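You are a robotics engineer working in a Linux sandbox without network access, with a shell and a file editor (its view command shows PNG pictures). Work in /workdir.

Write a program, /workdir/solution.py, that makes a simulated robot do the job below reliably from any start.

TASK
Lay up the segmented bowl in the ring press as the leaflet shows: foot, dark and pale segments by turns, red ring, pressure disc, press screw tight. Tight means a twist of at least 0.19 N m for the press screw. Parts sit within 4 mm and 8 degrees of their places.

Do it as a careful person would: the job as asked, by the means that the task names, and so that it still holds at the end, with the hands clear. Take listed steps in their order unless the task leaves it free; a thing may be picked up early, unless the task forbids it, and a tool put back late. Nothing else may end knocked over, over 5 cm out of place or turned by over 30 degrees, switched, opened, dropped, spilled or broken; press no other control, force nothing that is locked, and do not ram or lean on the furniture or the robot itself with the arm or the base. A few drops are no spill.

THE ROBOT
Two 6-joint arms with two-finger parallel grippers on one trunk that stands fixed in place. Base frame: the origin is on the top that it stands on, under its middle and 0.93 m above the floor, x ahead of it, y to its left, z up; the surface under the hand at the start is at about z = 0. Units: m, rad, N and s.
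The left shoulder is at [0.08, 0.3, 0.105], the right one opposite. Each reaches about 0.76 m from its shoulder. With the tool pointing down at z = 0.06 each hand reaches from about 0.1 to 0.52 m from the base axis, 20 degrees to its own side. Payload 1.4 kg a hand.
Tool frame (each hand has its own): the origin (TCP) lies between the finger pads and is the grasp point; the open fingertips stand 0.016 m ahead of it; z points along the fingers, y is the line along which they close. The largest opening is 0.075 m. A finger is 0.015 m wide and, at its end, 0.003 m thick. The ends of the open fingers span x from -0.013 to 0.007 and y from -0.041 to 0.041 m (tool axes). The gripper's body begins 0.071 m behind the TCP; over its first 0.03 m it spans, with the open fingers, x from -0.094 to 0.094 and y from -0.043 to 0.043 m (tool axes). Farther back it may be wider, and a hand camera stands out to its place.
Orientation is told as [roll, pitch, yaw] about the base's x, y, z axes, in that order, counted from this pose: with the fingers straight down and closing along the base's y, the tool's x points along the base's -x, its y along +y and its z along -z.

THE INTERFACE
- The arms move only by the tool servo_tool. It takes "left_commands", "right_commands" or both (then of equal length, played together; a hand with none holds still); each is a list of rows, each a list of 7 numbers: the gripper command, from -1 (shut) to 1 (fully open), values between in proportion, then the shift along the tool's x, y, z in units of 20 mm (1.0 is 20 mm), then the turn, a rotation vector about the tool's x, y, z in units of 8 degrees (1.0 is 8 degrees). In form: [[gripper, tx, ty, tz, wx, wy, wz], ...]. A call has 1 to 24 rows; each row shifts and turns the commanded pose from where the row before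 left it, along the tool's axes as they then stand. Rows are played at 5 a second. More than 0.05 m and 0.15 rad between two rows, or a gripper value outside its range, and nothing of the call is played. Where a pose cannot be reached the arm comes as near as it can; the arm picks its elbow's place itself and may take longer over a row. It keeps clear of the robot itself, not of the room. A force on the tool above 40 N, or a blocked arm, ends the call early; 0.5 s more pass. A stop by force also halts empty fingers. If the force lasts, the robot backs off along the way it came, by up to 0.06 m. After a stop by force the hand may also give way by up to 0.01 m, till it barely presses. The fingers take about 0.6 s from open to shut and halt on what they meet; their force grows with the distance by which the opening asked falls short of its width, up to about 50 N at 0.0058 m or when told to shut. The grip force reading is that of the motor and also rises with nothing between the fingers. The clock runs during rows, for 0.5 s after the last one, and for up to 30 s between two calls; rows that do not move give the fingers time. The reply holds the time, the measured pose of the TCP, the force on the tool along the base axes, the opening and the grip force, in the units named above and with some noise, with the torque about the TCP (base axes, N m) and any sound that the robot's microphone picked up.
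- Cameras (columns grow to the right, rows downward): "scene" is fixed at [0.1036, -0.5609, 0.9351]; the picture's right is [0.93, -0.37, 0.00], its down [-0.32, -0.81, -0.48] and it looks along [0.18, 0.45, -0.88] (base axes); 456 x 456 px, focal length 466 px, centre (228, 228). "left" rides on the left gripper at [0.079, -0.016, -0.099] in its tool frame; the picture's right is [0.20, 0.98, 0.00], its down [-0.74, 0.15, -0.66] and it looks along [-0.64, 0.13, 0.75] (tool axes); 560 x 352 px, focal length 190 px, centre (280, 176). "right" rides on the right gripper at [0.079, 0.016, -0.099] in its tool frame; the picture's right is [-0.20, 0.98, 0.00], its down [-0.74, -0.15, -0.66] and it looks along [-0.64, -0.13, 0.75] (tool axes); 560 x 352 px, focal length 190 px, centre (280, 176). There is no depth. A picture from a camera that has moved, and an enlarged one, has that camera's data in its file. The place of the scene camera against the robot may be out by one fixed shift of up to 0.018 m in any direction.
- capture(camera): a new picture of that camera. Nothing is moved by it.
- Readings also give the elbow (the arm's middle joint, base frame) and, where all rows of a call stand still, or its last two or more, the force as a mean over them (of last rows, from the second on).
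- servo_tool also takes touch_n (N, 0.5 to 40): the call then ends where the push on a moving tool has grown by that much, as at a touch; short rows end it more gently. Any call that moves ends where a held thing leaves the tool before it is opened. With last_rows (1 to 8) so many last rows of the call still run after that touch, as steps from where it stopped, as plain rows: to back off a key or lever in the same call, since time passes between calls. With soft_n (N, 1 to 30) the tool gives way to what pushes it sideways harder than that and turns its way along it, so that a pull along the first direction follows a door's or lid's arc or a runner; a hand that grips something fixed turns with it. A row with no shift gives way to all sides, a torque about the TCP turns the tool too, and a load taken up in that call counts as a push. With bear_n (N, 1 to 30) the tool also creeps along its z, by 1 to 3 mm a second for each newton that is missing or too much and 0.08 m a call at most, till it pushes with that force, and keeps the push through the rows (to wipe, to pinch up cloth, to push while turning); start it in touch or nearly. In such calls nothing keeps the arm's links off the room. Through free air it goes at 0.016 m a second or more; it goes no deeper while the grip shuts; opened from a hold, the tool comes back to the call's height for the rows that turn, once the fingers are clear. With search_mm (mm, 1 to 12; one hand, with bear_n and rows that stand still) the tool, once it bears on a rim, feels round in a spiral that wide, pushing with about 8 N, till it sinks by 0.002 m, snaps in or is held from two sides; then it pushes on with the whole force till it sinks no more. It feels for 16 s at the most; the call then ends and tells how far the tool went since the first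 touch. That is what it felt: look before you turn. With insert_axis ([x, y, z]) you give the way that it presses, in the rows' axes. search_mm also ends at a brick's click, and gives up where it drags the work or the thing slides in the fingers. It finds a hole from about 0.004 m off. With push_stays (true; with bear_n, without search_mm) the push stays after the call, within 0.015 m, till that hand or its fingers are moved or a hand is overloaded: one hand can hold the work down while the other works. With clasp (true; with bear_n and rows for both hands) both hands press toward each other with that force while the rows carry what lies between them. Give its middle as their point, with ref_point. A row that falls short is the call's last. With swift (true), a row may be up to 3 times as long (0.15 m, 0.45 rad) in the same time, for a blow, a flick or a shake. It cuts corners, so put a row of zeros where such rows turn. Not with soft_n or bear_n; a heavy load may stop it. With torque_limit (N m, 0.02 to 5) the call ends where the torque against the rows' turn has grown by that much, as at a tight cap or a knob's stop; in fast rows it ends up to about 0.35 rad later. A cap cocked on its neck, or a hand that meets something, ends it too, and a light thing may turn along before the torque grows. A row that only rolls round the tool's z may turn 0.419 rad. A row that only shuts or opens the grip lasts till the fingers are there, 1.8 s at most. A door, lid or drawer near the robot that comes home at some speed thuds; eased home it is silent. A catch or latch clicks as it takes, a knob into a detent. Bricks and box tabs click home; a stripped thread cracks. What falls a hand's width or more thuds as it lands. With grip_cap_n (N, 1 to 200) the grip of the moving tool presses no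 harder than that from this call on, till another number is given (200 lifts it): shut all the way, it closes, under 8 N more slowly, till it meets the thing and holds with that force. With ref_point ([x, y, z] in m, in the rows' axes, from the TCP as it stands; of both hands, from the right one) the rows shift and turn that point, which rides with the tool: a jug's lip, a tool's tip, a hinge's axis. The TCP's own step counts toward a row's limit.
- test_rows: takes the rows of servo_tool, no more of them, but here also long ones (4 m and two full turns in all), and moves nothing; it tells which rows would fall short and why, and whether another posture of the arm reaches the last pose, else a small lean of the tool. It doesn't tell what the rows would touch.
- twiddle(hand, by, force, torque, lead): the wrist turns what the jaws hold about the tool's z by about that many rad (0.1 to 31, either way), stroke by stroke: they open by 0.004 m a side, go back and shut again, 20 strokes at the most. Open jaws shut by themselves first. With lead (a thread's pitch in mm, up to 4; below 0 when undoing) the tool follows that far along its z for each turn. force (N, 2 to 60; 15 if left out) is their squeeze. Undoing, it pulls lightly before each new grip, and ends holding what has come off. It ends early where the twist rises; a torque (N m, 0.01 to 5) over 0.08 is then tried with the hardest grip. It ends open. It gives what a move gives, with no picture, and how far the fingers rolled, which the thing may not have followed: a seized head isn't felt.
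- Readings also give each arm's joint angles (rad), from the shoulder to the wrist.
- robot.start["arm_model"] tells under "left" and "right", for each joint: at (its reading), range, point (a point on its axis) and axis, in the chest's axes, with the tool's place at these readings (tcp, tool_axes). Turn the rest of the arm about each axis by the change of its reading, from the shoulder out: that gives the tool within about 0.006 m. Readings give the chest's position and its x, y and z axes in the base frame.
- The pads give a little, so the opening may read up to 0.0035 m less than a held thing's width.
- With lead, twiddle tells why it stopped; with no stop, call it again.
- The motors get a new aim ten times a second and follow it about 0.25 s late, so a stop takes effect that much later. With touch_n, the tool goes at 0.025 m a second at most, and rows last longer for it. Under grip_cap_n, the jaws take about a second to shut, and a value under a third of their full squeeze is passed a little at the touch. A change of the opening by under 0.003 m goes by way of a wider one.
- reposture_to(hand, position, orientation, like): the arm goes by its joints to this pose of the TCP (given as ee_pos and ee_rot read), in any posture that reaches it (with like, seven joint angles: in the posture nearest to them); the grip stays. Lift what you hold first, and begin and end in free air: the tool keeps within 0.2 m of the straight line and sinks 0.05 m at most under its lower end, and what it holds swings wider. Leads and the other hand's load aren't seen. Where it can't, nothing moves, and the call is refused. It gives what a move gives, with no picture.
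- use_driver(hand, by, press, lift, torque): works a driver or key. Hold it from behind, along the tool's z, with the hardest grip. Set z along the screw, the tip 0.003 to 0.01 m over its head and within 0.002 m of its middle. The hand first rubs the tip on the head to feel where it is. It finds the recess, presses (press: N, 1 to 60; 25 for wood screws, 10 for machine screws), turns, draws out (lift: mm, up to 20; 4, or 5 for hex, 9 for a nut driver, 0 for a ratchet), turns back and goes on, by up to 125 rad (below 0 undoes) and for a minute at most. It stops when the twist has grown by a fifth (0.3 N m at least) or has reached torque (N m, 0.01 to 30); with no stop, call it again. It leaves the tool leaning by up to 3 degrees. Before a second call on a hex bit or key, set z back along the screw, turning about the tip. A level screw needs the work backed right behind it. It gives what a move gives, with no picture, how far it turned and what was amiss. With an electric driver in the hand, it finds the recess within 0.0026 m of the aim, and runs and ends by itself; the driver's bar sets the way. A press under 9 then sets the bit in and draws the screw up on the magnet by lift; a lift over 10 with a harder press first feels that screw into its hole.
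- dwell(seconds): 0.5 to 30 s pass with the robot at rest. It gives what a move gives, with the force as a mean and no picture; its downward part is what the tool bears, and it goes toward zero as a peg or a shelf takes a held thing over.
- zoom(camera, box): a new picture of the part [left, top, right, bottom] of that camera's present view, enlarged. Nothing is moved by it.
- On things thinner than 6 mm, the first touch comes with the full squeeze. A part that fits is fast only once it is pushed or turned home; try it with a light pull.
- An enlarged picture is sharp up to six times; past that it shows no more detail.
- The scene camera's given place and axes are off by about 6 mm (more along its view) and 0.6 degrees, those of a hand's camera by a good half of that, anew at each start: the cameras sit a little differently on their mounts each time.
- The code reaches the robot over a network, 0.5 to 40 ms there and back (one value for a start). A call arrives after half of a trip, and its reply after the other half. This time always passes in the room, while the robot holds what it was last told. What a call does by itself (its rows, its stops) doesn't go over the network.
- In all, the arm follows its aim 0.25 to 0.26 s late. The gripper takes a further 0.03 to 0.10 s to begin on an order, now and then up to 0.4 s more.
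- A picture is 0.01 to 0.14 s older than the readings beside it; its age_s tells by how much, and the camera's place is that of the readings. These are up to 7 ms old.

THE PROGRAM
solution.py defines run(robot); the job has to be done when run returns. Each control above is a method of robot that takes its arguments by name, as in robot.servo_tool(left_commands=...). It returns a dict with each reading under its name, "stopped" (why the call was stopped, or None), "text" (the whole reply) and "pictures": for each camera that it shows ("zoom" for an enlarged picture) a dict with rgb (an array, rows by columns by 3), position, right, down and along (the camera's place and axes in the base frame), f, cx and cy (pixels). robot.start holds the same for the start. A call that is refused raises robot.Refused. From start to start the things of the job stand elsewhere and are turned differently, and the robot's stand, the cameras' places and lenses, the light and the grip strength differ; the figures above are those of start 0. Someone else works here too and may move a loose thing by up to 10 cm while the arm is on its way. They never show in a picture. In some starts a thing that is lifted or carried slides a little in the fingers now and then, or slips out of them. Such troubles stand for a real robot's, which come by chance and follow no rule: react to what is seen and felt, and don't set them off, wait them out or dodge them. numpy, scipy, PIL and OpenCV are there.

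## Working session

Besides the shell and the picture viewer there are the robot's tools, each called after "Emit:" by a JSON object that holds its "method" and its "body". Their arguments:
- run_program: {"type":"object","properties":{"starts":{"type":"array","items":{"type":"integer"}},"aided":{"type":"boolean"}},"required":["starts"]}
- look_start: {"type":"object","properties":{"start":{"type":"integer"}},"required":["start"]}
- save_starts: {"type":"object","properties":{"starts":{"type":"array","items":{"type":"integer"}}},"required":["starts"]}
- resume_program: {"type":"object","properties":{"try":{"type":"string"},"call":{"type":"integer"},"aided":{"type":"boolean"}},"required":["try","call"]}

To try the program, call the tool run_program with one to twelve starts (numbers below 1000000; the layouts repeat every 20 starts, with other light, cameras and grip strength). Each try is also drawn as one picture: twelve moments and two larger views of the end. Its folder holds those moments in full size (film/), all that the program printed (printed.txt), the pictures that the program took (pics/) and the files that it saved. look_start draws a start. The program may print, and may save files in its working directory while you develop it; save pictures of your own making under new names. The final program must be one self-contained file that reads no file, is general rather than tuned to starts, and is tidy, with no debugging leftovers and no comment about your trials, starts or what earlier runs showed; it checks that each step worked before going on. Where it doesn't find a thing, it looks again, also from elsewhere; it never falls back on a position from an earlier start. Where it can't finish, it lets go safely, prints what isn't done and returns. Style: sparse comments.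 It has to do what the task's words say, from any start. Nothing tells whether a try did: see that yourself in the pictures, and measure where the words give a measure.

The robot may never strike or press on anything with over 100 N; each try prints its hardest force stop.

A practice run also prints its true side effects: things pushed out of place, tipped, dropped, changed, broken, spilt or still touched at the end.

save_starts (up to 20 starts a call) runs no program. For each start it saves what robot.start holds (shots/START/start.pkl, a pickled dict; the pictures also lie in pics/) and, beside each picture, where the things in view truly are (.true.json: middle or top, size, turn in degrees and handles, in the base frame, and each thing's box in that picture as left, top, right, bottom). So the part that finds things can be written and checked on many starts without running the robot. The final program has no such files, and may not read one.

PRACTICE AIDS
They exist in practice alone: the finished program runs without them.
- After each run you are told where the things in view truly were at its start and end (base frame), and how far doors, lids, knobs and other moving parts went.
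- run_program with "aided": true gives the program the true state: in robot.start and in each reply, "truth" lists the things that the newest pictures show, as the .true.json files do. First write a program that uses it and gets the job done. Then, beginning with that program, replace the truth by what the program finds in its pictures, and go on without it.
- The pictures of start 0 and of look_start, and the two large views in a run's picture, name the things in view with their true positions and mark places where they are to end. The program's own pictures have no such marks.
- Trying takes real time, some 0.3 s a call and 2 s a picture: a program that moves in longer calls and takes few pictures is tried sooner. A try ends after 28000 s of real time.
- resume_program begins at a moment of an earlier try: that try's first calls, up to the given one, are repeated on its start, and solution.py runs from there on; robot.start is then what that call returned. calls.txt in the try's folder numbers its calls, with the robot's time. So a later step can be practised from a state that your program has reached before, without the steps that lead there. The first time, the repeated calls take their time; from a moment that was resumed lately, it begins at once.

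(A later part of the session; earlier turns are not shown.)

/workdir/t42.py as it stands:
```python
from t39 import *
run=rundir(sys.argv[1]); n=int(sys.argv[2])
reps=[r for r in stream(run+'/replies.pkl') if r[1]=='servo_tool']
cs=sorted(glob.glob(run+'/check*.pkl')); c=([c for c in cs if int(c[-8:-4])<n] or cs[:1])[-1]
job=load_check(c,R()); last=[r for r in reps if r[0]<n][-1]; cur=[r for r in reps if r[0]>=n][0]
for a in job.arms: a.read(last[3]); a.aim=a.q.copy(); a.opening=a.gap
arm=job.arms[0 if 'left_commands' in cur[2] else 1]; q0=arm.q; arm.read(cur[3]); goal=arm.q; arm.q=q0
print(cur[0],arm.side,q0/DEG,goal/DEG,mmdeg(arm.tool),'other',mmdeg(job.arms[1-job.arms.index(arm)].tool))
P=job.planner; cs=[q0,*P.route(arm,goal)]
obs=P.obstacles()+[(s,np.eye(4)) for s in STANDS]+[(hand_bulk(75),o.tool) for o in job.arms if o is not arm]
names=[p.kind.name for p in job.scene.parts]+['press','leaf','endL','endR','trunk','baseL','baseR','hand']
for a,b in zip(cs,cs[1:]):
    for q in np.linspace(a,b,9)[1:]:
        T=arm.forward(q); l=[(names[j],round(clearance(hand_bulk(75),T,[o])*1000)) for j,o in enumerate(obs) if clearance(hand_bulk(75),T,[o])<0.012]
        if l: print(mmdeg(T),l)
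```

```bash
cd /workdir && cat src/c_things.py
```

```text
# ---------------------------------------------------------------- the things

MAT_TOP = 0.012
PRESS_TOP = 0.042
COURSE = 0.025
FOOT_THICK = 0.012
SPIGOT, PLATE, HUB = 0.007, 0.009, 0.018
BUSH = 0.0048
SCREW_NECK, SCREW_TIP = 0.0194, 0.1005
TIP = 0.0143
OPEN = 0.075


def press_shape():
    """Origin in the middle of the base's top, x toward a flat of the fence."""
    shape = Shape("fence", 0.003)
    shape.prism(ngon(0.09156, 32, 0.096), -0.018, 0, bottom=False, walls=False, tinted=False)
    inner, crest, outer = ngon(0.0625, 8), ngon(0.064, 8), ngon(0.0698, 8)
    shape.loop(outer, 0.0068)
    for i in range(8):
        out = np.r_[unit(outer[i] + outer[i - 1]), 0]
        for line, z, faces in ((outer, 0, (out, -UP)), (inner, 0, (-out, -UP)),
                               (inner, 0.005, (-out, UP - out)), (crest, 0.0068, (UP, UP - out))):
            shape.edge((*line[i - 1], z), (*line[i], z), *faces)
        shape.solid(np.array([(*line[j], z) for j in (i - 1, i) for line, z in
                              ((inner, 0), (inner, 0.005), (crest, 0.0068), (outer, 0.0068), (outer, 0))]))
        pin = unit(outer[i]) * 0.0784
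        shape.prism(ngon(0.004, 16) + pin, 0, 0.030, smooth=True, top=False, bottom=False, tinted=False)
        shape.loop(ngon(0.0035, 8) + pin, 0.0312, tinted=False)
    shape.prism(ngon(0.0089, 16), 0, BUSH, smooth=True, tinted=False)
    shape.loop(ngon(0.00535, 16), BUSH, outward=-1, tinted=False)
    return shape


def segment_shape(material, inner, outer):
    """Origin in the middle, y outward. The edges are eased a little."""
    half = (outer - inner) / 2 - 0.00016
    short, long = (apothem * math.tan(22.5 * DEG) - 0.0004 for apothem in (inner, outer))
    outline = np.array([(-short, -half), (short, -half), (long, half), (-long, half)])
    return Shape(material).prism(outline, 0.00035 - COURSE / 2, COURSE / 2 - 0.00035)


def bored_shape(material, outline, height, bore):
    shape = Shape(material).prism(outline, -height / 2, height / 2)
    shape.loop(ngon(bore, 16), height / 2, outward=-1, tinted=False)
    return shape


def disc_shape():
    """Origin in the middle of the hub."""
    shape = Shape("hub", 0.003).prism(ngon(0.0199, 24), -HUB / 2, HUB / 2, smooth=True)
    shape.loop(ngon(0.00534, 12), HUB / 2, outward=-1, tinted=False)
    shape.step = 0.005
    shape.prism(ngon(0.068, 48), -HUB / 2 - PLATE, -HUB / 2, walls=False, tinted=False)
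    return shape.solid(slab(ngon(0.02, 8), -HUB / 2 - PLATE - SPIGOT, -HUB / 2 - PLATE))


def screw_shape():
    """Origin in the middle of the knob, z from the tip to the knob, x toward a lobe."""
    angle = np.arange(72) * 5 * DEG
    radius = 0.0225 + 0.002 * np.cos(6 * angle)
    shape = Shape("black").prism(radius[:, None] * np.c_[np.cos(angle), np.sin(angle)], -0.0072, 0.0072, smooth=True)
    shape.prism(ngon(0.0115, 16), -SCREW_NECK, -0.0072, smooth=True, top=False)
    shape.step = 0.003
    shape.prism(ngon(0.0047, 16), 0.003 - SCREW_TIP, -SCREW_NECK, smooth=True, top=False, bottom=False, tinted=False)
    shape.loop(ngon(0.0027, 16), -SCREW_TIP, -1, tinted=False)
    return shape


@functools.cache
def hand_shape(gap_mm):
    """Fingers, gripper body, wrist and camera in the tool frame."""
    shape = Shape("black", 0.0015)
    sections = [(TIP, -0.0064, 0.0061, 0.0026), (-0.0153, -0.0275, 0.0083, 0.0062),
                (-0.040, -0.045, 0.0094, 0.0154), (-0.071, -0.067, 0.011, 0.034)]
    for side in (1, -1):
        pad, out = np.array([0, side * gap_mm / 2000, 0]), np.array([0.0, side, 0])
        rings = [box((back, front), (0, side * thick), (z,)) + pad for z, back, front, thick in sections]
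        for low, high in zip(rings, rings[1:]):
            shape.solid(np.vstack([low, high]))
        shape.edge(rings[0][2], rings[0][0], -out, UP)
        shape.edge(rings[0][0], pad + (-0.0379, 0, -0.03), -out, (-0.8, 0, 0.6))
        shape.edge(rings[0][3], rings[1][3], (1, 0, 0), out + 0.3 * UP)
        shape.edge(rings[1][3], rings[2][3], (1, 0, 0), out + (-0.3, 0, 0.8))
    return shape


@functools.cache
def hand_bulk(gap_mm):
    shape = Shape()
    for hull in hand_shape(gap_mm).hulls:
        shape.solid(hull)
    shape.solid(np.vstack([box((-0.045, 0.009), (-gap_mm / 2000 - 0.012, gap_mm / 2000 + 0.012), (-0.032,)),
                           box((-0.096, 0.011), (-0.046, 0.046), (-0.064, -0.101))]))
    shape.solid(box((-0.09, 0.0), (-0.048, 0.048), (-0.22, -0.101)))
    shape.solid(np.vstack([box((0.064, 0.1), (-0.034, 0.034), (-0.122, -0.082)), box((0,), (-0.02, 0.02), (-0.14, -0.11))]))
    return shape


def grip_from_above(top, depth, yaw, pitch):
    """Tool pose whose fingers reach `depth` below the height `top`, centred on the z axis."""
    R = rot((0, 0, yaw)) @ rot((0, -pitch, 0)) @ TOOL_DOWN
    front = np.array([(0.0061, 0, TIP), (0.0083, 0, -0.0153)]) @ R.T
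    back = np.array([(-0.0064, 0, TIP), (-0.0379, 0, -0.03)]) @ R.T
    level = min(front[0, 2], back[0, 2]) + depth
    middle = sum(a + (b - a) * (level - a[2]) / (b[2] - a[2]) for a, b in (front, back)) / 2
    return pose(top * UP - middle, R)


class Grip:
    """A way to hold a part: the tool's pose G in the part's frame, the width held, and how awkward it is.

    The hand comes to it turned by `slant`, to which the part gives way. A grip that is not `final` serves
    only to set the part down elsewhere, turned like one of `rests` if it is meant to fall over.
    """

    def __init__(self, G, width, cost, final=True, rests=(), slant=0.0):
        self.G, self.width, self.cost, self.final, self.rests = G, width, cost, final, rests
        self.way_in = G @ shift(z=0.007) @ turn(x=slant) @ shift(z=-0.007)


def grips_from_above(top, depth, width, yaws, pitches):
    return [Grip(grip_from_above(top, depth, yaw * DEG, pitch * DEG), width, ((pitch - 8) / 22) ** 2)
            for yaw in yaws for pitch in pitches]


def grips_on_edge(shape, slants):
    """Grips across a segment that stands on a side, to lean it until it falls flat."""
    grips = []
    for way, slant in itertools.product((0, 180, 112.5, -112.5), slants):
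        stand = turn(z=-way * DEG) @ turn(x=90 * DEG)
        top = (shape.corners @ stand[:3, 2]).max()
        rests = [(turn(x=lean * DEG) @ inv(stand))[:3, :3] for lean in (52, -52)]
        for grip in grips_from_above(top, 0.022 if way % 180 else 0.014, COURSE, (0, 180), range(-16, 49, 16)):
            grips.append(Grip(stand @ grip.G, COURSE, grip.cost + abs(slant) / 7, False, rests, slant * DEG))
    return grips


def spare_grips(shape):
    """Grips for a segment in an awkward spot: slanted ones, and those between a mitre and the corner opposite."""
    grips = grips_on_edge(shape, (-14, 14))
    for yaw in (0, 180, 67.5, -67.5, 112.5, -112.5):
        corners = shape.corners @ rot(UP * yaw * DEG)
        low, high = corners[corners[:, 1].argmin()], corners[corners[:, 1].argmax()]
        along = 0.0 if yaw % 180 == 0 else min(low[0], high[0], key=abs)
        middle = turn(z=yaw * DEG) @ shift(along, (low[1] + high[1]) / 2)
        plain = grips_from_above(COURSE / 2, 0.014, high[1] - low[1], (0,), range(-28, 57, 12))
        for grip, slant in itertools.product(plain, (0, -14, 14)):
            cost = grip.cost + 0.5 * (yaw % 180 != 0) + abs(slant) / 7
            grips.append(Grip(middle @ grip.G, grip.width, cost, False, slant=slant * DEG))
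    return grips


class Kind:
    """A kind of part: its shape, the ways it may lie and the ways to hold it.

    `lying` lists rotations from upright with the height of what the part then rests on.
    """

    def __init__(self, name, shape, count, period, lying, grips=(), spares=(), two_sided=False):
        self.name, self.shape, self.count = name, shape, count
        self.period = self.symmetry = period * DEG
        self.grips, self.spares, self.two_sided = list(grips), list(spares), two_sided
        self.body = Shape().solid(shape.hulls[0])
        self.rotations = np.array([R for R, _ in lying])
        self.heights = np.array([ground - (shape.corners @ R[2]).min() for R, ground in lying])
        self.tilts = np.arccos(np.clip(self.rotations[:, 2, 2], -1, 1))
        self.rests = [np.eye(3)]
        self.lift = self.rise = 0.03


def headings(R, ground, span, step):
    return [(rot((0, 0, yaw * DEG)) @ R, ground) for yaw in range(0, span, step)]


def flat_or_tilted(period):
    lying = headings(np.eye(3), MAT_TOP, period, 15)
    for tilt, way in itertools.product((18, 36), range(0, period, 45)):
        axis = np.array([math.cos(way * DEG), math.sin(way * DEG), 0])
        lying += headings(rot(axis * tilt * DEG), 0.002, 360, 15)
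    return lying


def segment_kind(name, count, inner, outer, depth):
    lying = flat_or_tilted(360)
    for way in (0, 180, 112.5):
        lying += headings(rot((-90 * DEG, 0, 0)) @ rot((0, 0, way * DEG)), MAT_TOP / 2, 360, 15)
    shape = segment_shape(name, inner, outer)
    grips = grips_from_above(COURSE / 2, depth, outer - inner, (0, 180), range(-32, 41, 8))
    return Kind(name, shape, count, 360, lying, grips + grips_on_edge(shape, (0,)), spare_grips(shape), two_sided=True)


def knob_grip(yaw, pitch):
    return turn(z=yaw) @ turn(y=-pitch) @ pose(R=TOOL_DOWN) @ shift(0.005, 0, 0.002)


def screw_kind():
    shape = screw_shape()
    lying = headings(np.eye(3), MAT_TOP + 0.001, 60, 15)
    rests = [rot((0, 79 * DEG, 0)) @ rot((0, 0, roll * DEG)) for roll in range(0, 360, 30)]
    for R in rests[:2]:
        lying += headings(R, MAT_TOP, 360, 15)
    grips, spares = [], []
    for yaw, pitch in itertools.product(range(0, 360, 15), (32, 40, 48, 56, 70, 85)):
        askew = abs(wrap(yaw, 60)) / 30
        G, width, cost = knob_grip(yaw * DEG, pitch * DEG), 0.045 + 0.004 * askew, ((pitch - 38) / 16) ** 2 + askew
        grips.append(Grip(G, width, cost, pitch < 60))
        spares.append(Grip(knob_grip(yaw * DEG, -pitch * DEG), width, 0.5 + askew, False))
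    for grip in grips_from_above(0.005, 0.012, 0.0095, (0, 180), range(-48, 49, 12)):
        G = shift(z=-0.048) @ turn(y=90 * DEG) @ grip.G
        if clearance(hand_bulk(24), G, [(Shape().solid(shape.hulls[0]), np.eye(4))]) > 0.004:
            spares += [Grip(turn(z=yaw * DEG) @ G, grip.width, grip.cost / 3 + 1, False) for yaw in range(0, 360, 15)]
    kind = Kind("screw", shape, 1, 15, lying, grips, spares)
    kind.rests, kind.lift, kind.rise, kind.symmetry = rests[1::2], 0.065, 0.1, 60 * DEG
    return kind


PRESS = press_shape()
# Round the press: the leaflet behind it and the clutter at both ends of the table.
KEEP_OUT = [Shape().solid(np.array([(x, y, z) for y in (-0.25, 0.25) for x, z in
                                    ((0.225, -0.05), (0.29, 0.2), (0.33, 0.2), (0.33, -0.05))]))]
KEEP_OUT += [Shape().solid(box((-0.25, 0.25), (0.6 * side, 0.63 * side), (-0.05, 0.2))) for side in (1, -1)]
# The robot's own trunk and the stands of its arms.
STANDS = [(Shape().solid(box((-0.08, 0.04), (-0.06, 0.06), (0, 0.4))), np.eye(4))]
STANDS += [(Shape().solid(slab(ngon(0.03, 8), 0, 0.13)), shift(0.08, 0.3 * side)) for side in (1, -1)]
WALNUT = segment_kind("walnut", 4, 0.029, 0.062, 0.009)
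MAPLE = segment_kind("maple", 4, 0.029, 0.062, 0.009)
RED = segment_kind("red", 8, 0.042, 0.074, 0.012)
FOOT = Kind("foot", bored_shape("foot", ngon(0.0284, 8), FOOT_THICK - 0.0004, 0.0093), 1, 45, flat_or_tilted(45),
            grips_from_above(FOOT_THICK / 2, 0.009, 0.057, range(0, 360, 45), range(-24, 33, 8)), two_sided=True)
DISC = Kind("disc", disc_shape(), 1, 15, [(np.eye(3), MAT_TOP)],
            grips_from_above(HUB / 2, 0.013, 0.040, range(0, 360, 15), range(-8, 41, 8)))
BLOCK = Kind("block", bored_shape("maple", ngon(0.0198, 4), 0.0496, 0.0055), 1, 90,
             headings(np.eye(3), MAT_TOP, 90, 15))
SCREW = screw_kind()
KINDS = [FOOT, WALNUT, MAPLE, RED, DISC, BLOCK, SCREW]
```

```bash
cd /workdir && sed -i 's/obs=P.obstacles()+\[(s,np.eye(4)) for s in STANDS\]/job.scene.parts=job.scene.parts*(n>40); obs=P.obstacles()+STANDS/' t42.py && for a in "024_start54 12" "024_start54 15" "024_start58 12" "024_start59 32"; do python t42.py $a | cut -c1-200; done
```

```text
12 left [ 62.6 -24.1 112.   82.9  92.3 -90.7] [54.8 -3.5 95.7 82.6 89.3 95.8] [198.1 140.5 184.3 165.9  36.5  12. ] other [ 242.4 -359.   188.    36.8  167.3    0.3]
[169.3  65.8 210.9  14.  166.7 -15.1] [('trunk', 8)]
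15 left [54.8 -3.5 95.7 82.6 89.3 95.8] [ 69.7  19.   69.4  82.8  91.1 -48.9] [184.7  36.6 178.2 -58.4 165.6  -9.2] other [ 242.3 -359.   187.9   36.8  167.4    0.4]
12 left [54.6 -3.4 95.9 82.8 89.1 95.5] [ 62.6 -24.2 111.9  82.   92.5 -90.2] [189.1  30.8 183.3 -67.8 165.3 -12.8] other [ 255.6 -369.5  191.4   29.2  165.3   -4.6]
[168.6  61.5 208.8   5.6 169.7 -19.2] [('trunk', 8)]
32 right [54.  -3.5 96.3 82.2 89.  95.1] [ 70.9   3.9  87.8  82.7  91.  -48. ] [ 181.   -59.5  173.6  -57.7 -170.2   -3.5] other [219.7 338.  192.7 -31.  158.8   5.2]
```

Emit:
{"method": "run_program", "body": {"starts": [60,61,62,63,66,67,71,73,79,74,76,64]}}

```text
start 60: the program ran to its end; ended at 788 s after 869 calls; force stops 0; side effects: none; picture: runs/025_start60/film.png
truly, at the start (base frame, m): eight-sided bowl foot middle [0.443, 0.14, 0.018], turned 93.0 degrees; walnut bowl segment middle [0.188, 0.055, 0.013], turned 101.0 degrees; maple bowl segment middle [0.265, 0.23, 0.025], turned -90.0 degrees; walnut bowl segment middle [0.227, 0.344, 0.025], turned -139.0 degrees; walnut bowl segment middle [0.335, 0.23, 0.025], turned -90.0 degrees; maple bowl segment middle [0.335, 0.315, 0.025], turned -90.0 degrees; walnut bowl segment middle [0.405, 0.236, 0.025], turned -90.0 degrees; maple bowl segment middle [0.43, 0.311, 0.025], turned 93.0 degrees; red bowl segment middle [0.178, -0.149, 0.013], turned 22.0 degrees; red bowl segment middle [0.269, -0.239, 0.025], turned 123.0 degrees; red bowl segment middle [0.182, -0.294, 0.013], turned 44.0 degrees; red bowl segment middle [0.241, -0.431, 0.013], turned 62.0 degrees; red bowl segment middle [0.358, -0.152, 0.025], turned 0.0 degrees; red bowl segment middle [0.358, -0.217, 0.025], turned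 0.0 degrees; red bowl segment middle [0.358, -0.282, 0.025], turned 0.0 degrees; red bowl segment middle [0.349, -0.421, 0.013], turned -147.0 degrees
truly, at the end (base frame, m): maple bowl segment middle [0.392, 0.022, 0.054], turned -45.0 degrees; red bowl segment middle [0.413, 0.015, 0.079], turned -69.0 degrees; red bowl segment middle [0.338, -0.064, 0.079], turned 158.0 degrees; red bowl segment middle [0.305, 0.01, 0.079], turned 68.0 degrees; red bowl segment middle [0.414, -0.032, 0.079], turned -113.0 degrees; red bowl segment middle [0.336, 0.042, 0.079], turned 23.0 degrees; red bowl segment middle [0.38, 0.045, 0.079], turned -22.0 degrees; red bowl segment middle [0.306, -0.034, 0.079], turned 113.0 degrees; red bowl segment middle [0.381, -0.065, 0.079], turned -157.0 degrees; pressure disc middle [0.36, -0.011, 0.102], turned -58.0 degrees; press screw middle [0.36, -0.01, 0.093], turned -25.0 degrees; ring press middle [0.36, -0.01, 0.043], turned -90.0 degrees; long cardboard box middle [0.39, -0.73, 0.1], turned -178.0 degrees; bowl parts board middle [0.39, -0.01, 0.031], turned -90.0 degrees; end chest top drawer middle [0.164, -0.63, -0.145], slid to 0.0 (shut 0.0, open 0.42)
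truly, parts that move: end chest top drawer slides from 0 (shut) to 420 (open) mm: 0 at the start, 0 to 0 on the way, 0 at the end
The bowl is laid up and the press screw is tight.

start 61: the program ran to its end; ended at 914 s after 1049 calls; force stops 0; side effects: none; picture: runs/025_start61/film.png
truly, at the start (base frame, m): eight-sided bowl foot middle [0.41, 0.147, 0.018], turned -90.0 degrees; walnut bowl segment middle [0.177, 0.208, 0.013], turned 89.0 degrees; maple bowl segment middle [0.265, 0.23, 0.025], turned -90.0 degrees; walnut bowl segment middle [0.252, 0.342, 0.025], turned -89.0 degrees; maple bowl segment middle [0.335, 0.145, 0.025], turned -90.0 degrees; walnut bowl segment middle [0.328, 0.241, 0.025], turned 5.0 degrees; maple bowl segment middle [0.334, 0.295, 0.025], turned -172.0 degrees; walnut bowl segment middle [0.405, 0.236, 0.025], turned -90.0 degrees; maple bowl segment middle [0.426, 0.387, 0.013], turned -8.0 degrees; red bowl segment middle [0.215, -0.091, 0.025], turned 40.0 degrees; red bowl segment middle [0.269, -0.227, 0.025], turned 175.0 degrees; red bowl segment middle [0.176, -0.288, 0.017], turned -159.0 degrees; red bowl segment middle [0.23, -0.365, 0.025], turned -46.0 degrees; red bowl segment middle [0.358, -0.152, 0.025], turned 0.0 degrees; red bowl segment middle [0.358, -0.217, 0.025], turned 0.0 degrees; red bowl segment middle [0.358, -0.282, 0.025], turned 0.0 degrees
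truly, at the end (base frame, m): red bowl segment middle [0.306, -0.033, 0.079], turned 113.0 degrees; red bowl segment middle [0.337, -0.064, 0.079], turned 158.0 degrees; red bowl segment middle [0.305, 0.011, 0.079], turned 68.0 degrees; red bowl segment middle [0.382, -0.064, 0.079], turned -158.0 degrees; red bowl segment middle [0.414, -0.032, 0.079], turned -114.0 degrees; pressure disc middle [0.359, -0.01, 0.102], turned -60.0 degrees; press screw middle [0.36, -0.01, 0.093], turned 166.0 degrees; ring press middle [0.36, -0.01, 0.043], turned -90.0 degrees; long cardboard box middle [0.39, -0.73, 0.1], turned -178.0 degrees; spare bar lamp middle [0.177, 0.717, 0.011], turned -172.0 degrees; bowl parts board middle [0.39, -0.01, 0.031], turned -90.0 degrees
foot: the part has slipped out
maple segment at 135 degrees: the part is not where it was
red segment at 112.5 degrees: the held part cannot be made out
red segment at 112.5 degrees: the part has slipped out
red segment at 157.5 degrees: the hand met something
The bowl is laid up and the press screw is tight.

start 62: the program ran to its end; ended at 4008 s after 3883 calls; force stops 0; side effects: none; picture: runs/025_start62/film.png
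truly, at the start (base frame, m): eight-sided bowl foot middle [0.44, 0.267, 0.018], turned 72.0 degrees; walnut bowl segment middle [0.216, 0.237, 0.025], turned 75.0 degrees; maple bowl segment middle [0.188, 0.329, 0.013], turned 138.0 degrees; walnut bowl segment middle [0.172, 0.413, 0.013], turned 124.0 degrees; maple bowl segment middle [0.355, 0.27, 0.025], turned 104.0 degrees; walnut bowl segment middle [0.347, 0.344, 0.025], turned 116.0 degrees; maple bowl segment middle [0.335, 0.415, 0.025], turned -90.0 degrees; walnut bowl segment middle [0.428, 0.355, 0.025], turned 165.0 degrees; maple bowl segment middle [0.401, 0.45, 0.025], turned -69.0 degrees; red bowl segment middle [0.195, -0.043, 0.019], turned -107.0 degrees; red bowl segment middle [0.292, -0.071, 0.025], turned -76.0 degrees; red bowl segment middle [0.265, -0.182, 0.025], turned 0.0 degrees; red bowl segment middle [0.178, -0.206, 0.017], turned -36.0 degrees; red bowl segment middle [0.358, -0.052, 0.025], turned 0.0 degrees; red bowl segment middle [0.358, -0.117, 0.025], turned 0.0 degrees; red bowl segment middle [0.358, -0.182, 0.025], turned 0.0 degrees
truly, at the end (base frame, m): eight-sided bowl foot middle [0.36, 0.09, 0.048], turned 45.0 degrees; maple bowl segment middle [0.327, 0.122, 0.055], turned 45.0 degrees; walnut bowl segment middle [0.406, 0.09, 0.055], turned -91.0 degrees; maple bowl segment middle [0.392, 0.058, 0.055], turned -135.0 degrees; walnut bowl segment middle [0.361, 0.135, 0.055], turned 0.0 degrees; maple bowl segment middle [0.393, 0.122, 0.055], turned -45.0 degrees; red bowl segment middle [0.38, 0.035, 0.08], turned -158.0 degrees; red bowl segment middle [0.336, 0.036, 0.08], turned 157.0 degrees; red bowl segment middle [0.306, 0.068, 0.08],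 turned 112.0 degrees; red bowl segment middle [0.414, 0.069, 0.08], turned -113.0 degrees; red bowl segment middle [0.414, 0.113, 0.08], turned -67.0 degrees; red bowl segment middle [0.382, 0.143, 0.08], turned -22.0 degrees; red bowl segment middle [0.338, 0.143, 0.08], turned 23.0 degrees; red bowl segment middle [0.306, 0.112, 0.08], turned 67.0 degrees; pressure disc middle [0.502, -0.157, 0.029], turned -99.0 degrees; press screw middle [0.495, 0.351, 0.066], turned -179.0 degrees
red segment at 112.5 degrees: the part lies otherwise than thought
pressure disc: the part is not where it was
pressure disc: the part is not where it was
pressure disc: the part is not where it was
pressure disc: the part is not where it was
pressure disc: the part is not where it was
pressure disc: the part is not where it was
Not done: pressure disc, press screw, tightening

start 63: the program ran to its end; ended at 933 s after 1155 calls; force stops 0; side effects: none; picture: runs/025_start63/film.png
truly, at the start (base frame, m): eight-sided bowl foot middle [0.41, 0.047, 0.018], turned -90.0 degrees; walnut bowl segment middle [0.211, 0.028, 0.025], turned -62.0 degrees; maple bowl segment middle [0.171, 0.137, 0.013], turned -75.0 degrees; maple bowl segment middle [0.335, 0.045, 0.025], turned -90.0 degrees; walnut bowl segment middle [0.339, 0.111, 0.025], turned 172.0 degrees; maple bowl segment middle [0.333, 0.263, 0.025], turned -161.0 degrees; walnut bowl segment middle [0.405, 0.136, 0.025], turned -90.0 degrees; maple bowl segment middle [0.405, 0.22, 0.025], turned -90.0 degrees; red bowl segment middle [0.18, -0.243, 0.017], turned -163.0 degrees; red bowl segment middle [0.265, -0.317, 0.025], turned 0.0 degrees; red bowl segment middle [0.28, -0.418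, 0.025], turned -55.0 degrees; red bowl segment middle [0.169, -0.449, 0.013], turned 82.0 degrees; red bowl segment middle [0.358, -0.252, 0.025], turned 0.0 degrees; red bowl segment middle [0.358, -0.317, 0.025], turned 0.0 degrees; red bowl segment middle [0.358, -0.382, 0.025], turned 0.0 degrees; red bowl segment middle [0.32, -0.505, 0.019], turned -31.0 degrees
truly, at the end (base frame, m): walnut bowl segment middle [0.36, -0.156, 0.054], turned 180.0 degrees; maple bowl segment middle [0.328, -0.143, 0.054], turned 135.0 degrees; red bowl segment middle [0.305, -0.089, 0.079], turned 68.0 degrees; red bowl segment middle [0.306, -0.133, 0.079], turned 113.0 degrees; red bowl segment middle [0.337, -0.164, 0.079], turned 158.0 degrees; red bowl segment middle [0.382, -0.164, 0.079], turned -157.0 degrees; red bowl segment middle [0.415, -0.13, 0.079], turned -112.0 degrees; pressure disc middle [0.359, -0.11, 0.102], turned -59.0 degrees; press screw middle [0.36, -0.11, 0.093], turned 119.0 degrees; ring press middle [0.36, -0.11, 0.043], turned -90.0 degrees; bowl parts board middle [0.39, -0.11, 0.031], turned -90.0 degrees
red segment at 157.5 degrees: the hand met something
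tightening: the knob cannot be made out
The bowl is laid up and the press screw is tight.

start 66: the program ran to its end; ended at 828 s after 834 calls; force stops 0; side effects: none; picture: runs/025_start66/film.png
truly, at the start (base frame, m): eight-sided bowl foot middle [0.41, -0.053, 0.018], turned -90.0 degrees; walnut bowl segment middle [0.177, -0.095, 0.013], turned -120.0 degrees; maple bowl segment middle [0.201, 0.01, 0.022], turned 24.0 degrees; walnut bowl segment middle [0.188, 0.142, 0.013], turned 12.0 degrees; maple bowl segment middle [0.335, -0.055, 0.025], turned -90.0 degrees; walnut bowl segment middle [0.33, 0.012, 0.025], turned 44.0 degrees; maple bowl segment middle [0.335, 0.115, 0.025], turned -90.0 degrees; walnut bowl segment middle [0.405, 0.036, 0.025], turned -90.0 degrees; maple bowl segment middle [0.418, 0.148, 0.025], turned -163.0 degrees; red bowl segment middle [0.174, -0.386, 0.013], turned 121.0 degrees; red bowl segment middle [0.265, -0.417, 0.025], turned 0.0 degrees; red bowl segment middle [0.193, -0.491, 0.013], turned 88.0 degrees; red bowl segment middle [0.185, -0.594, 0.013], turned -100.0 degrees; red bowl segment middle [0.358, -0.352, 0.025], turned 0.0 degrees; red bowl segment middle [0.354, -0.409, 0.025], turned -28.0 degrees; red bowl segment middle [0.358, -0.482, 0.025], turned 0.0 degrees
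truly, at the end (base frame, m): maple bowl segment middle [0.328, -0.242, 0.054], turned 135.0 degrees; walnut bowl segment middle [0.314, -0.21, 0.054], turned 90.0 degrees; maple bowl segment middle [0.328, -0.178, 0.054], turned 45.0 degrees; red bowl segment middle [0.382, -0.264, 0.079], turned -157.0 degrees; red bowl segment middle [0.306, -0.234, 0.079], turned 112.0 degrees; red bowl segment middle [0.413, -0.186, 0.079], turned -68.0 degrees; red bowl segment middle [0.307, -0.19, 0.079], turned 67.0 degrees; red bowl segment middle [0.337, -0.158, 0.079], turned 22.0 degrees; red bowl segment middle [0.381, -0.157, 0.079], turned -23.0 degrees; red bowl segment middle [0.338, -0.264, 0.079], turned 157.0 degrees; pressure disc middle [0.36, -0.211, 0.102], turned -51.0 degrees; press screw middle [0.36, -0.21, 0.093], turned -168.0 degrees; ring press middle [0.36, -0.21, 0.043], turned -90.0 degrees; bowl parts board middle [0.39, -0.21, 0.031], turned -90.0 degrees
walnut segment at 180 degrees: the part is not where it was
maple segment at 315 degrees: the part is not where it was
walnut segment at 90 degrees: the part lies otherwise than thought
The bowl is laid up and the press screw is tight.

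start 67: the program ran to its end; ended at 858 s after 950 calls; force stops 0; side effects: none; picture: runs/025_start67/film.png
truly, at the start (base frame, m): eight-sided bowl foot middle [0.437, 0.084, 0.018], turned -162.0 degrees; walnut bowl segment middle [0.184, 0.067, 0.013], turned -110.0 degrees; maple bowl segment middle [0.194, 0.143, 0.02], turned 10.0 degrees; walnut bowl segment middle [0.185, 0.223, 0.013], turned -104.0 degrees; maple bowl segment middle [0.335, 0.095, 0.025], turned -90.0 degrees; walnut bowl segment middle [0.318, 0.171, 0.025], turned -82.0 degrees; maple bowl segment middle [0.306, 0.298, 0.025], turned 73.0 degrees; walnut bowl segment middle [0.415, 0.181, 0.025], turned 90.0 degrees; maple bowl segment middle [0.429, 0.304, 0.025], turned -162.0 degrees; red bowl segment middle [0.22, -0.191, 0.025], turned 14.0 degrees; red bowl segment middle [0.165, -0.263, 0.013], turned -126.0 degrees; red bowl segment middle [0.265, -0.332, 0.025], turned 0.0 degrees; red bowl segment middle [0.265, -0.482, 0.013], turned -133.0 degrees; red bowl segment middle [0.358, -0.202, 0.025], turned 0.0 degrees; red bowl segment middle [0.358, -0.267, 0.025], turned 0.0 degrees; red bowl segment middle [0.358, -0.332, 0.025], turned 0.0 degrees
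truly, at the end (base frame, m): walnut bowl segment middle [0.359, -0.106, 0.054], turned 180.0 degrees; maple bowl segment middle [0.328, -0.093, 0.054], turned 135.0 degrees; maple bowl segment middle [0.392, -0.028, 0.054], turned -45.0 degrees; red bowl segment middle [0.337, -0.007, 0.079], turned 23.0 degrees; red bowl segment middle [0.305, -0.039, 0.079], turned 67.0 degrees; red bowl segment middle [0.337, -0.114, 0.079], turned 157.0 degrees; red bowl segment middle [0.306, -0.083, 0.079], turned 112.0 degrees; red bowl segment middle [0.381, -0.006, 0.079], turned -23.0 degrees; red bowl segment middle [0.383, -0.114, 0.079], turned -157.0 degrees; red bowl segment middle [0.415, -0.08, 0.079], turned -112.0 degrees; red bowl segment middle [0.413, -0.036, 0.079], turned -68.0 degrees; pressure disc middle [0.359, -0.06, 0.102], turned -66.0 degrees; press screw middle [0.36, -0.06, 0.093], turned -27.0 degrees; ring press middle [0.36, -0.06, 0.043], turned -90.0 degrees; bowl parts board middle [0.39, -0.06, 0.031], turned -90.0 degrees
The bowl is laid up and the press screw is tight.

start 71: the program ran to its end; ended at 984 s after 991 calls; force stops 0; side effects: none; picture: runs/025_start71/film.png
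truly, at the start (base frame, m): eight-sided bowl foot middle [0.389, 0.128, 0.018], turned -100.0 degrees; walnut bowl segment middle [0.195, 0.175, 0.02], turned 41.0 degrees; maple bowl segment middle [0.265, 0.23, 0.025], turned -90.0 degrees; walnut bowl segment middle [0.244, 0.35, 0.025], turned 127.0 degrees; maple bowl segment middle [0.286, 0.149, 0.025], turned 82.0 degrees; walnut bowl segment middle [0.335, 0.23, 0.025], turned -90.0 degrees; maple bowl segment middle [0.347, 0.412, 0.013], turned -60.0 degrees; walnut bowl segment middle [0.421, 0.219, 0.025], turned 56.0 degrees; maple bowl segment middle [0.437, 0.361, 0.025], turned -25.0 degrees; red bowl segment middle [0.218, -0.056, 0.025], turned -24.0 degrees; red bowl segment middle [0.251, -0.253, 0.025], turned 125.0 degrees; red bowl segment middle [0.265, -0.347, 0.025], turned 0.0 degrees; red bowl segment middle [0.333, -0.153, 0.025], turned 37.0 degrees; red bowl segment middle [0.358, -0.217, 0.025], turned 0.0 degrees; red bowl segment middle [0.345, -0.276, 0.025], turned 157.0 degrees; red bowl segment middle [0.328, -0.357, 0.025], turned 90.0 degrees
truly, at the end (base frame, m): walnut bowl segment middle [0.361, 0.035, 0.054], turned 0.0 degrees; maple bowl segment middle [0.328, 0.021, 0.054], turned 45.0 degrees; red bowl segment middle [0.338, 0.043, 0.079], turned 23.0 degrees; red bowl segment middle [0.382, 0.044, 0.079], turned -22.0 degrees; red bowl segment middle [0.336, -0.064, 0.079], turned 159.0 degrees; red bowl segment middle [0.38, -0.065, 0.079], turned -156.0 degrees; pressure disc middle [0.36, -0.011, 0.102], turned -66.0 degrees; press screw middle [0.36, -0.01, 0.093], turned -104.0 degrees; long cardboard box middle [0.39, -0.73, 0.1], turned -178.0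 degrees; ring press middle [0.36, -0.01, 0.043], turned -90.0 degrees; spare bar lamp middle [0.177, 0.717, 0.011], turned -172.0 degrees; bowl parts board middle [0.39, -0.01, 0.031], turned -90.0 degrees
maple segment at 225 degrees: the part is not where it was
walnut segment at 90 degrees: no room for the fingers
maple segment at 135 degrees: something is in the way
maple segment at 135 degrees: something is in the way
maple segment at 135 degrees: something is in the way
press screw: the screw does not go in
press screw: the part is not where it was
press screw: the part is not where it was
The bowl is laid up and the press screw is tight.

start 73: the program ran to its end; ended at 856 s after 847 calls; force stops 0; side effects: none; picture: runs/025_start73/film.png
truly, at the start (base frame, m): eight-sided bowl foot middle [0.475, 0.059, 0.018], turned -61.0 degrees; walnut bowl segment middle [0.265, 0.045, 0.025], turned -90.0 degrees; maple bowl segment middle [0.257, 0.119, 0.025], turned -6.0 degrees; walnut bowl segment middle [0.22, 0.208, 0.025], turned -141.0 degrees; maple bowl segment middle [0.376, 0.062, 0.025], turned 76.0 degrees; walnut bowl segment middle [0.346, 0.16, 0.025], turned 138.0 degrees; maple bowl segment middle [0.301, 0.304, 0.013], turned -25.0 degrees; walnut bowl segment middle [0.405, 0.136, 0.025], turned -90.0 degrees; maple bowl segment middle [0.448, 0.288, 0.013], turned -25.0 degrees; red bowl segment middle [0.214, -0.216, 0.025], turned 99.0 degrees; red bowl segment middle [0.235, -0.297, 0.025], turned -130.0 degrees; red bowl segment middle [0.194, -0.392, 0.019], turned -116.0 degrees; red bowl segment middle [0.196, -0.49, 0.02], turned 3.0 degrees; red bowl segment middle [0.358, -0.252, 0.025], turned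 0.0 degrees; red bowl segment middle [0.358, -0.317, 0.025], turned 0.0 degrees; red bowl segment middle [0.358, -0.382, 0.025], turned 0.0 degrees
truly, at the end (base frame, m): walnut bowl segment middle [0.359, -0.156, 0.054], turned 180.0 degrees; maple bowl segment middle [0.328, -0.143, 0.054], turned 135.0 degrees; maple bowl segment middle [0.393, -0.078, 0.054], turned -45.0 degrees; red bowl segment middle [0.412, -0.133, 0.079], turned -113.0 degrees; red bowl segment middle [0.381, -0.165, 0.079], turned -157.0 degrees; red bowl segment middle [0.306, -0.133, 0.079], turned 113.0 degrees; red bowl segment middle [0.337, -0.058, 0.079], turned 23.0 degrees; red bowl segment middle [0.413, -0.085, 0.079], turned -67.0 degrees; red bowl segment middle [0.381, -0.056, 0.079], turned -22.0 degrees; red bowl segment middle [0.337, -0.164, 0.079], turned 158.0 degrees; pressure disc middle [0.36, -0.11, 0.102], turned -58.0 degrees; press screw middle [0.36, -0.11, 0.093], turned -29.0 degrees; ring press middle [0.36, -0.11, 0.043], turned -90.0 degrees; spare bar lamp middle [0.177, 0.617, 0.011], turned -172.0 degrees; bowl parts board middle [0.39, -0.11, 0.031], turned -90.0 degrees
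foot: the hand met something
maple segment at 45 degrees: the part has slipped out
red segment at 67.5 degrees: the part has slipped out
The bowl is laid up and the press screw is tight.

start 79: the program ran to its end; ended at 871 s after 893 calls; force stops 0; side effects: none; picture: runs/025_start79/film.png
truly, at the start (base frame, m): eight-sided bowl foot middle [0.42, 0.261, 0.018], turned -75.0 degrees; walnut bowl segment middle [0.265, 0.245, 0.025], turned -90.0 degrees; maple bowl segment middle [0.229, 0.319, 0.025], turned -120.0 degrees; walnut bowl segment middle [0.222, 0.439, 0.025], turned -118.0 degrees; maple bowl segment middle [0.335, 0.245, 0.025], turned -90.0 degrees; walnut bowl segment middle [0.301, 0.316, 0.025], turned -143.0 degrees; maple bowl segment middle [0.375, 0.492, 0.017], turned 138.0 degrees; walnut bowl segment middle [0.405, 0.336, 0.025], turned -90.0 degrees; maple bowl segment middle [0.405, 0.42, 0.025], turned -90.0 degrees; red bowl segment middle [0.197, -0.039, 0.021], turned 143.0 degrees; red bowl segment middle [0.236, -0.125, 0.025], turned 16.0 degrees; red bowl segment middle [0.265, -0.182, 0.025], turned 0.0 degrees; red bowl segment middle [0.182, -0.21, 0.013], turned 50.0 degrees; red bowl segment middle [0.358, -0.052, 0.025], turned 0.0 degrees; red bowl segment middle [0.358, -0.117, 0.025], turned 0.0 degrees; red bowl segment middle [0.358, -0.182, 0.025], turned 0.0 degrees
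truly, at the end (base frame, m): maple bowl segment middle [0.328, 0.057, 0.054], turned 135.0 degrees; red bowl segment middle [0.306, 0.066, 0.079], turned 113.0 degrees; red bowl segment middle [0.337, 0.036, 0.079], turned 158.0 degrees; red bowl segment middle [0.306, 0.11, 0.079], turned 68.0 degrees; red bowl segment middle [0.414, 0.067, 0.079], turned -113.0 degrees; red bowl segment middle [0.338, 0.142, 0.079], turned 22.0 degrees; red bowl segment middle [0.381, 0.035, 0.079], turned -157.0 degrees; pressure disc middle [0.36, 0.09, 0.102], turned -35.0 degrees; press screw middle [0.36, 0.09, 0.093], turned -71.0 degrees; long cardboard box middle [0.39, -0.63, 0.1], turned -178.0 degrees; ring press middle [0.36, 0.09, 0.043], turned -90.0 degrees; bowl parts board middle [0.39, 0.09, 0.031], turned -90.0 degrees
The bowl is laid up and the press screw is tight.

start 74: the program ran to its end; ended at 867 s after 922 calls; force stops 0; side effects: none; picture: runs/025_start74/film.png
truly, at the start (base frame, m): eight-sided bowl foot middle [0.41, 0.047, 0.018], turned -90.0 degrees; walnut bowl segment middle [0.238, 0.067, 0.025], turned -21.0 degrees; maple bowl segment middle [0.22, 0.128, 0.025], turned -176.0 degrees; walnut bowl segment middle [0.223, 0.228, 0.025], turned 60.0 degrees; maple bowl segment middle [0.335, 0.045, 0.025], turned -90.0 degrees; walnut bowl segment middle [0.335, 0.13, 0.025], turned -90.0 degrees; maple bowl segment middle [0.321, 0.303, 0.013], turned -34.0 degrees; walnut bowl segment middle [0.402, 0.155, 0.025], turned -153.0 degrees; maple bowl segment middle [0.424, 0.238, 0.025], turned 38.0 degrees; red bowl segment middle [0.199, -0.243, 0.021], turned -155.0 degrees; red bowl segment middle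 [0.231, -0.318, 0.025], turned -98.0 degrees; red bowl segment middle [0.178, -0.394, 0.013], turned -1.0 degrees; red bowl segment middle [0.207, -0.508, 0.013], turned 93.0 degrees; red bowl segment middle [0.358, -0.252, 0.025], turned 0.0 degrees; red bowl segment middle [0.358, -0.317, 0.025], turned 0.0 degrees; red bowl segment middle [0.347, -0.392, 0.025], turned -16.0 degrees
truly, at the end (base frame, m): maple bowl segment middle [0.328, -0.143, 0.054], turned 135.0 degrees; walnut bowl segment middle [0.36, -0.156, 0.054], turned 180.0 degrees; maple bowl segment middle [0.393, -0.077, 0.054], turned -45.0 degrees; walnut bowl segment middle [0.361, -0.064, 0.054], turned 0.0 degrees; maple bowl segment middle [0.329, -0.078, 0.054], turned 46.0 degrees; red bowl segment middle [0.335, -0.057, 0.079], turned 23.0 degrees; red bowl segment middle [0.382, -0.164, 0.079], turned -157.0 degrees; red bowl segment middle [0.305, -0.089, 0.079], turned 68.0 degrees; red bowl segment middle [0.338, -0.164, 0.079], turned 158.0 degrees; red bowl segment middle [0.306, -0.133, 0.079], turned 113.0 degrees; red bowl segment middle [0.414, -0.134, 0.079], turned -112.0 degrees; red bowl segment middle [0.38, -0.055, 0.079], turned -23.0 degrees; pressure disc middle [0.36, -0.111, 0.102], turned -39.0 degrees; press screw middle [0.36, -0.11, 0.093], turned -168.0 degrees; spare bar lamp middle [0.177, 0.617, 0.011], turned -172.0 degrees; ring press middle [0.36, -0.11, 0.043], turned -90.0 degrees
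The bowl is laid up and the press screw is tight.

start 76: the program ran to its end; ended at 862 s after 995 calls; force stops 0; side effects: none; picture: runs/025_start76/film.png
truly, at the start (base frame, m): eight-sided bowl foot middle [0.41, 0.147, 0.018], turned -90.0 degrees; walnut bowl segment middle [0.266, 0.13, 0.025], turned 99.0 degrees; maple bowl segment middle [0.223, 0.213, 0.025], turned 16.0 degrees; walnut bowl segment middle [0.256, 0.388, 0.017], turned -160.0 degrees; maple bowl segment middle [0.335, 0.145, 0.025], turned -90.0 degrees; walnut bowl segment middle [0.335, 0.23, 0.025], turned -90.0 degrees; maple bowl segment middle [0.36, 0.33, 0.025], turned 46.0 degrees; walnut bowl segment middle [0.405, 0.236, 0.025], turned -90.0 degrees; maple bowl segment middle [0.449, 0.379, 0.021], turned 56.0 degrees; red bowl segment middle [0.22, -0.064, 0.025], turned -47.0 degrees; red bowl segment middle [0.244, -0.242, 0.025], turned 105.0 degrees; red bowl segment middle [0.166, -0.278, 0.013], turned -178.0 degrees; red bowl segment middle [0.185, -0.347, 0.013], turned 108.0 degrees; red bowl segment middle [0.358, -0.152, 0.025], turned 0.0 degrees; red bowl segment middle [0.356, -0.202, 0.025], turned -8.0 degrees; red bowl segment middle [0.358, -0.282, 0.025], turned 0.0 degrees
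truly, at the end (base frame, m): walnut bowl segment middle [0.36, 0.034, 0.054], turned 0.0 degrees; maple bowl segment middle [0.328, 0.021, 0.054], turned 45.0 degrees; red bowl segment middle [0.338, -0.065, 0.079], turned 158.0 degrees; red bowl segment middle [0.382, -0.064, 0.079], turned -157.0 degrees; red bowl segment middle [0.306, 0.01, 0.079], turned 68.0 degrees; red bowl segment middle [0.414, -0.034, 0.079], turned -112.0 degrees; red bowl segment middle [0.335, 0.042, 0.079], turned 23.0 degrees; red bowl segment middle [0.382, 0.043, 0.079], turned -22.0 degrees; red bowl segment middle [0.415, 0.01, 0.079], turned -67.0 degrees; red bowl segment middle [0.307, -0.034, 0.079], turned 113.0 degrees; pressure disc middle [0.36, -0.011, 0.102], turned 38.0 degrees; press screw middle [0.36, -0.01, 0.093], turned 131.0 degrees; ring press middle [0.36, -0.01, 0.043], turned -90.0 degrees; spare bar lamp middle [0.177, 0.717, 0.011], turned -172.0 degrees; long cardboard box middle [0.39, -0.73, 0.1], turned -178.0 degrees; bowl parts board middle [0.39, -0.01, 0.031], turned -90.0 degrees
red segment at 157.5 degrees: the part lies otherwise than thought
The bowl is laid up and the press screw is tight.

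start 64: the program ran to its end; ended at 1151 s after 1250 calls; force stops 0; side effects: none; picture: runs/025_start64/film.png
truly, at the start (base frame, m): eight-sided bowl foot middle [0.436, 0.15, 0.018], turned 94.0 degrees; walnut bowl segment middle [0.191, 0.165, 0.018], turned -42.0 degrees; maple bowl segment middle [0.179, 0.249, 0.017], turned -77.0 degrees; walnut bowl segment middle [0.216, 0.392, 0.017], turned -2.0 degrees; maple bowl segment middle [0.352, 0.159, 0.025], turned 2.0 degrees; walnut bowl segment middle [0.337, 0.238, 0.025], turned 86.0 degrees; maple bowl segment middle [0.34, 0.379, 0.021], turned -68.0 degrees; walnut bowl segment middle [0.405, 0.236, 0.025], turned -90.0 degrees; maple bowl segment middle [0.443, 0.365, 0.025], turned -102.0 degrees; red bowl segment middle [0.254, -0.162, 0.025], turned -167.0 degrees; red bowl segment middle [0.265, -0.217, 0.025], turned 0.0 degrees; red bowl segment middle [0.183, -0.353, 0.016], turned -5.0 degrees; red bowl segment middle [0.251, -0.412, 0.013], turned 155.0 degrees; red bowl segment middle [0.338, -0.154, 0.025], turned 155.0 degrees; red bowl segment middle [0.358, -0.217, 0.025], turned 0.0 degrees; red bowl segment middle [0.344, -0.283, 0.025], turned 169.0 degrees
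truly, at the end (base frame, m): maple bowl segment middle [0.392, 0.022, 0.054], turned -45.0 degrees; red bowl segment middle [0.306, -0.033, 0.079], turned 114.0 degrees; red bowl segment middle [0.305, 0.011, 0.079], turned 69.0 degrees; red bowl segment middle [0.383, -0.063, 0.079], turned -158.0 degrees; red bowl segment middle [0.413, 0.014, 0.079], turned -68.0 degrees; red bowl segment middle [0.415, -0.03, 0.079], turned -113.0 degrees; pressure disc middle [0.36, -0.01, 0.102], turned -61.0 degrees; press screw middle [0.36, -0.01, 0.093], turned -24.0 degrees; ring press middle [0.36, -0.01, 0.043], turned -90.0 degrees; long cardboard box middle [0.39, -0.73, 0.1], turned -178.0 degrees; spare bar lamp middle [0.177, 0.717, 0.011], turned -172.0 degrees; bowl parts board middle [0.39, -0.01, 0.031], turned -90.0 degrees
walnut segment at 0 degrees: the part lies otherwise than thought
red segment at 22.5 degrees: the part cannot be laid as it is held
red segment at 22.5 degrees: the part cannot be laid as it is held
The bowl is laid up and the press screw is tight.
```

```bash
cd /workdir && grep -n "disc" runs/025_start62/notes.txt | cut -c1-140 | head -50; grep -c SEARCH runs/025_start62/notes.txt
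```

```text
141:press [352.0 89.4 42.0 0.0 0.0 -0.3] missing (disc) 22
575:found 475 disc [493.3 -159.4 36.0 -0.4 -0.1 -0.0] 0.69 0
1091:MOVE 764 794 pressure disc right [492.6 -160.0 36.4 -0.0 -0.3 0.5] 11 2.82 False
1096:MOVE 772 797 pressure disc right [492.6 -160.0 36.4 -0.0 -0.3 0.5] 18 4.83 False
1110:SEARCH pressure disc
1113:found 809 disc [491.2 -160.1 37.0 -0.6 0.1 0.1] 0.734 0
1117:MOVE 790 808 pressure disc right [491.2 -160.1 37.0 -0.6 0.1 0.1] 11 2.82 False
1122:MOVE 796 811 pressure disc right [491.2 -160.1 37.0 -0.6 0.1 0.1] 18 4.82 False
1131:SEARCH pressure disc
1134:found 823 disc [492.0 -159.2 36.7 -0.5 0.1 0.0] 0.746 0
1137:MOVE 814 822 pressure disc right [492.0 -159.2 36.7 -0.5 0.1 0.0] 11 2.82 False
1142:MOVE 820 825 pressure disc right [492.0 -159.2 36.7 -0.5 0.1 0.0] 18 4.83 False
1152:SEARCH pressure disc
1243:SEARCH pressure disc
1334:SEARCH pressure disc
1425:SEARCH pressure disc
1506:SEARCH pressure disc
1587:SEARCH pressure disc
1661:SEARCH pressure disc
1737:SEARCH pressure disc
1827:SEARCH pressure disc
1913:SEARCH pressure disc
1990:SEARCH pressure disc
2074:SEARCH pressure disc
2164:SEARCH pressure disc
2244:SEARCH pressure disc
2332:SEARCH pressure disc
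2422:SEARCH pressure disc
2510:SEARCH pressure disc
2599:SEARCH pressure disc
2687:SEARCH pressure disc
2775:SEARCH pressure disc
2855:SEARCH pressure disc
2945:SEARCH pressure disc
3036:SEARCH pressure disc
3117:SEARCH pressure disc
3200:SEARCH pressure disc
3278:SEARCH pressure disc
28
```

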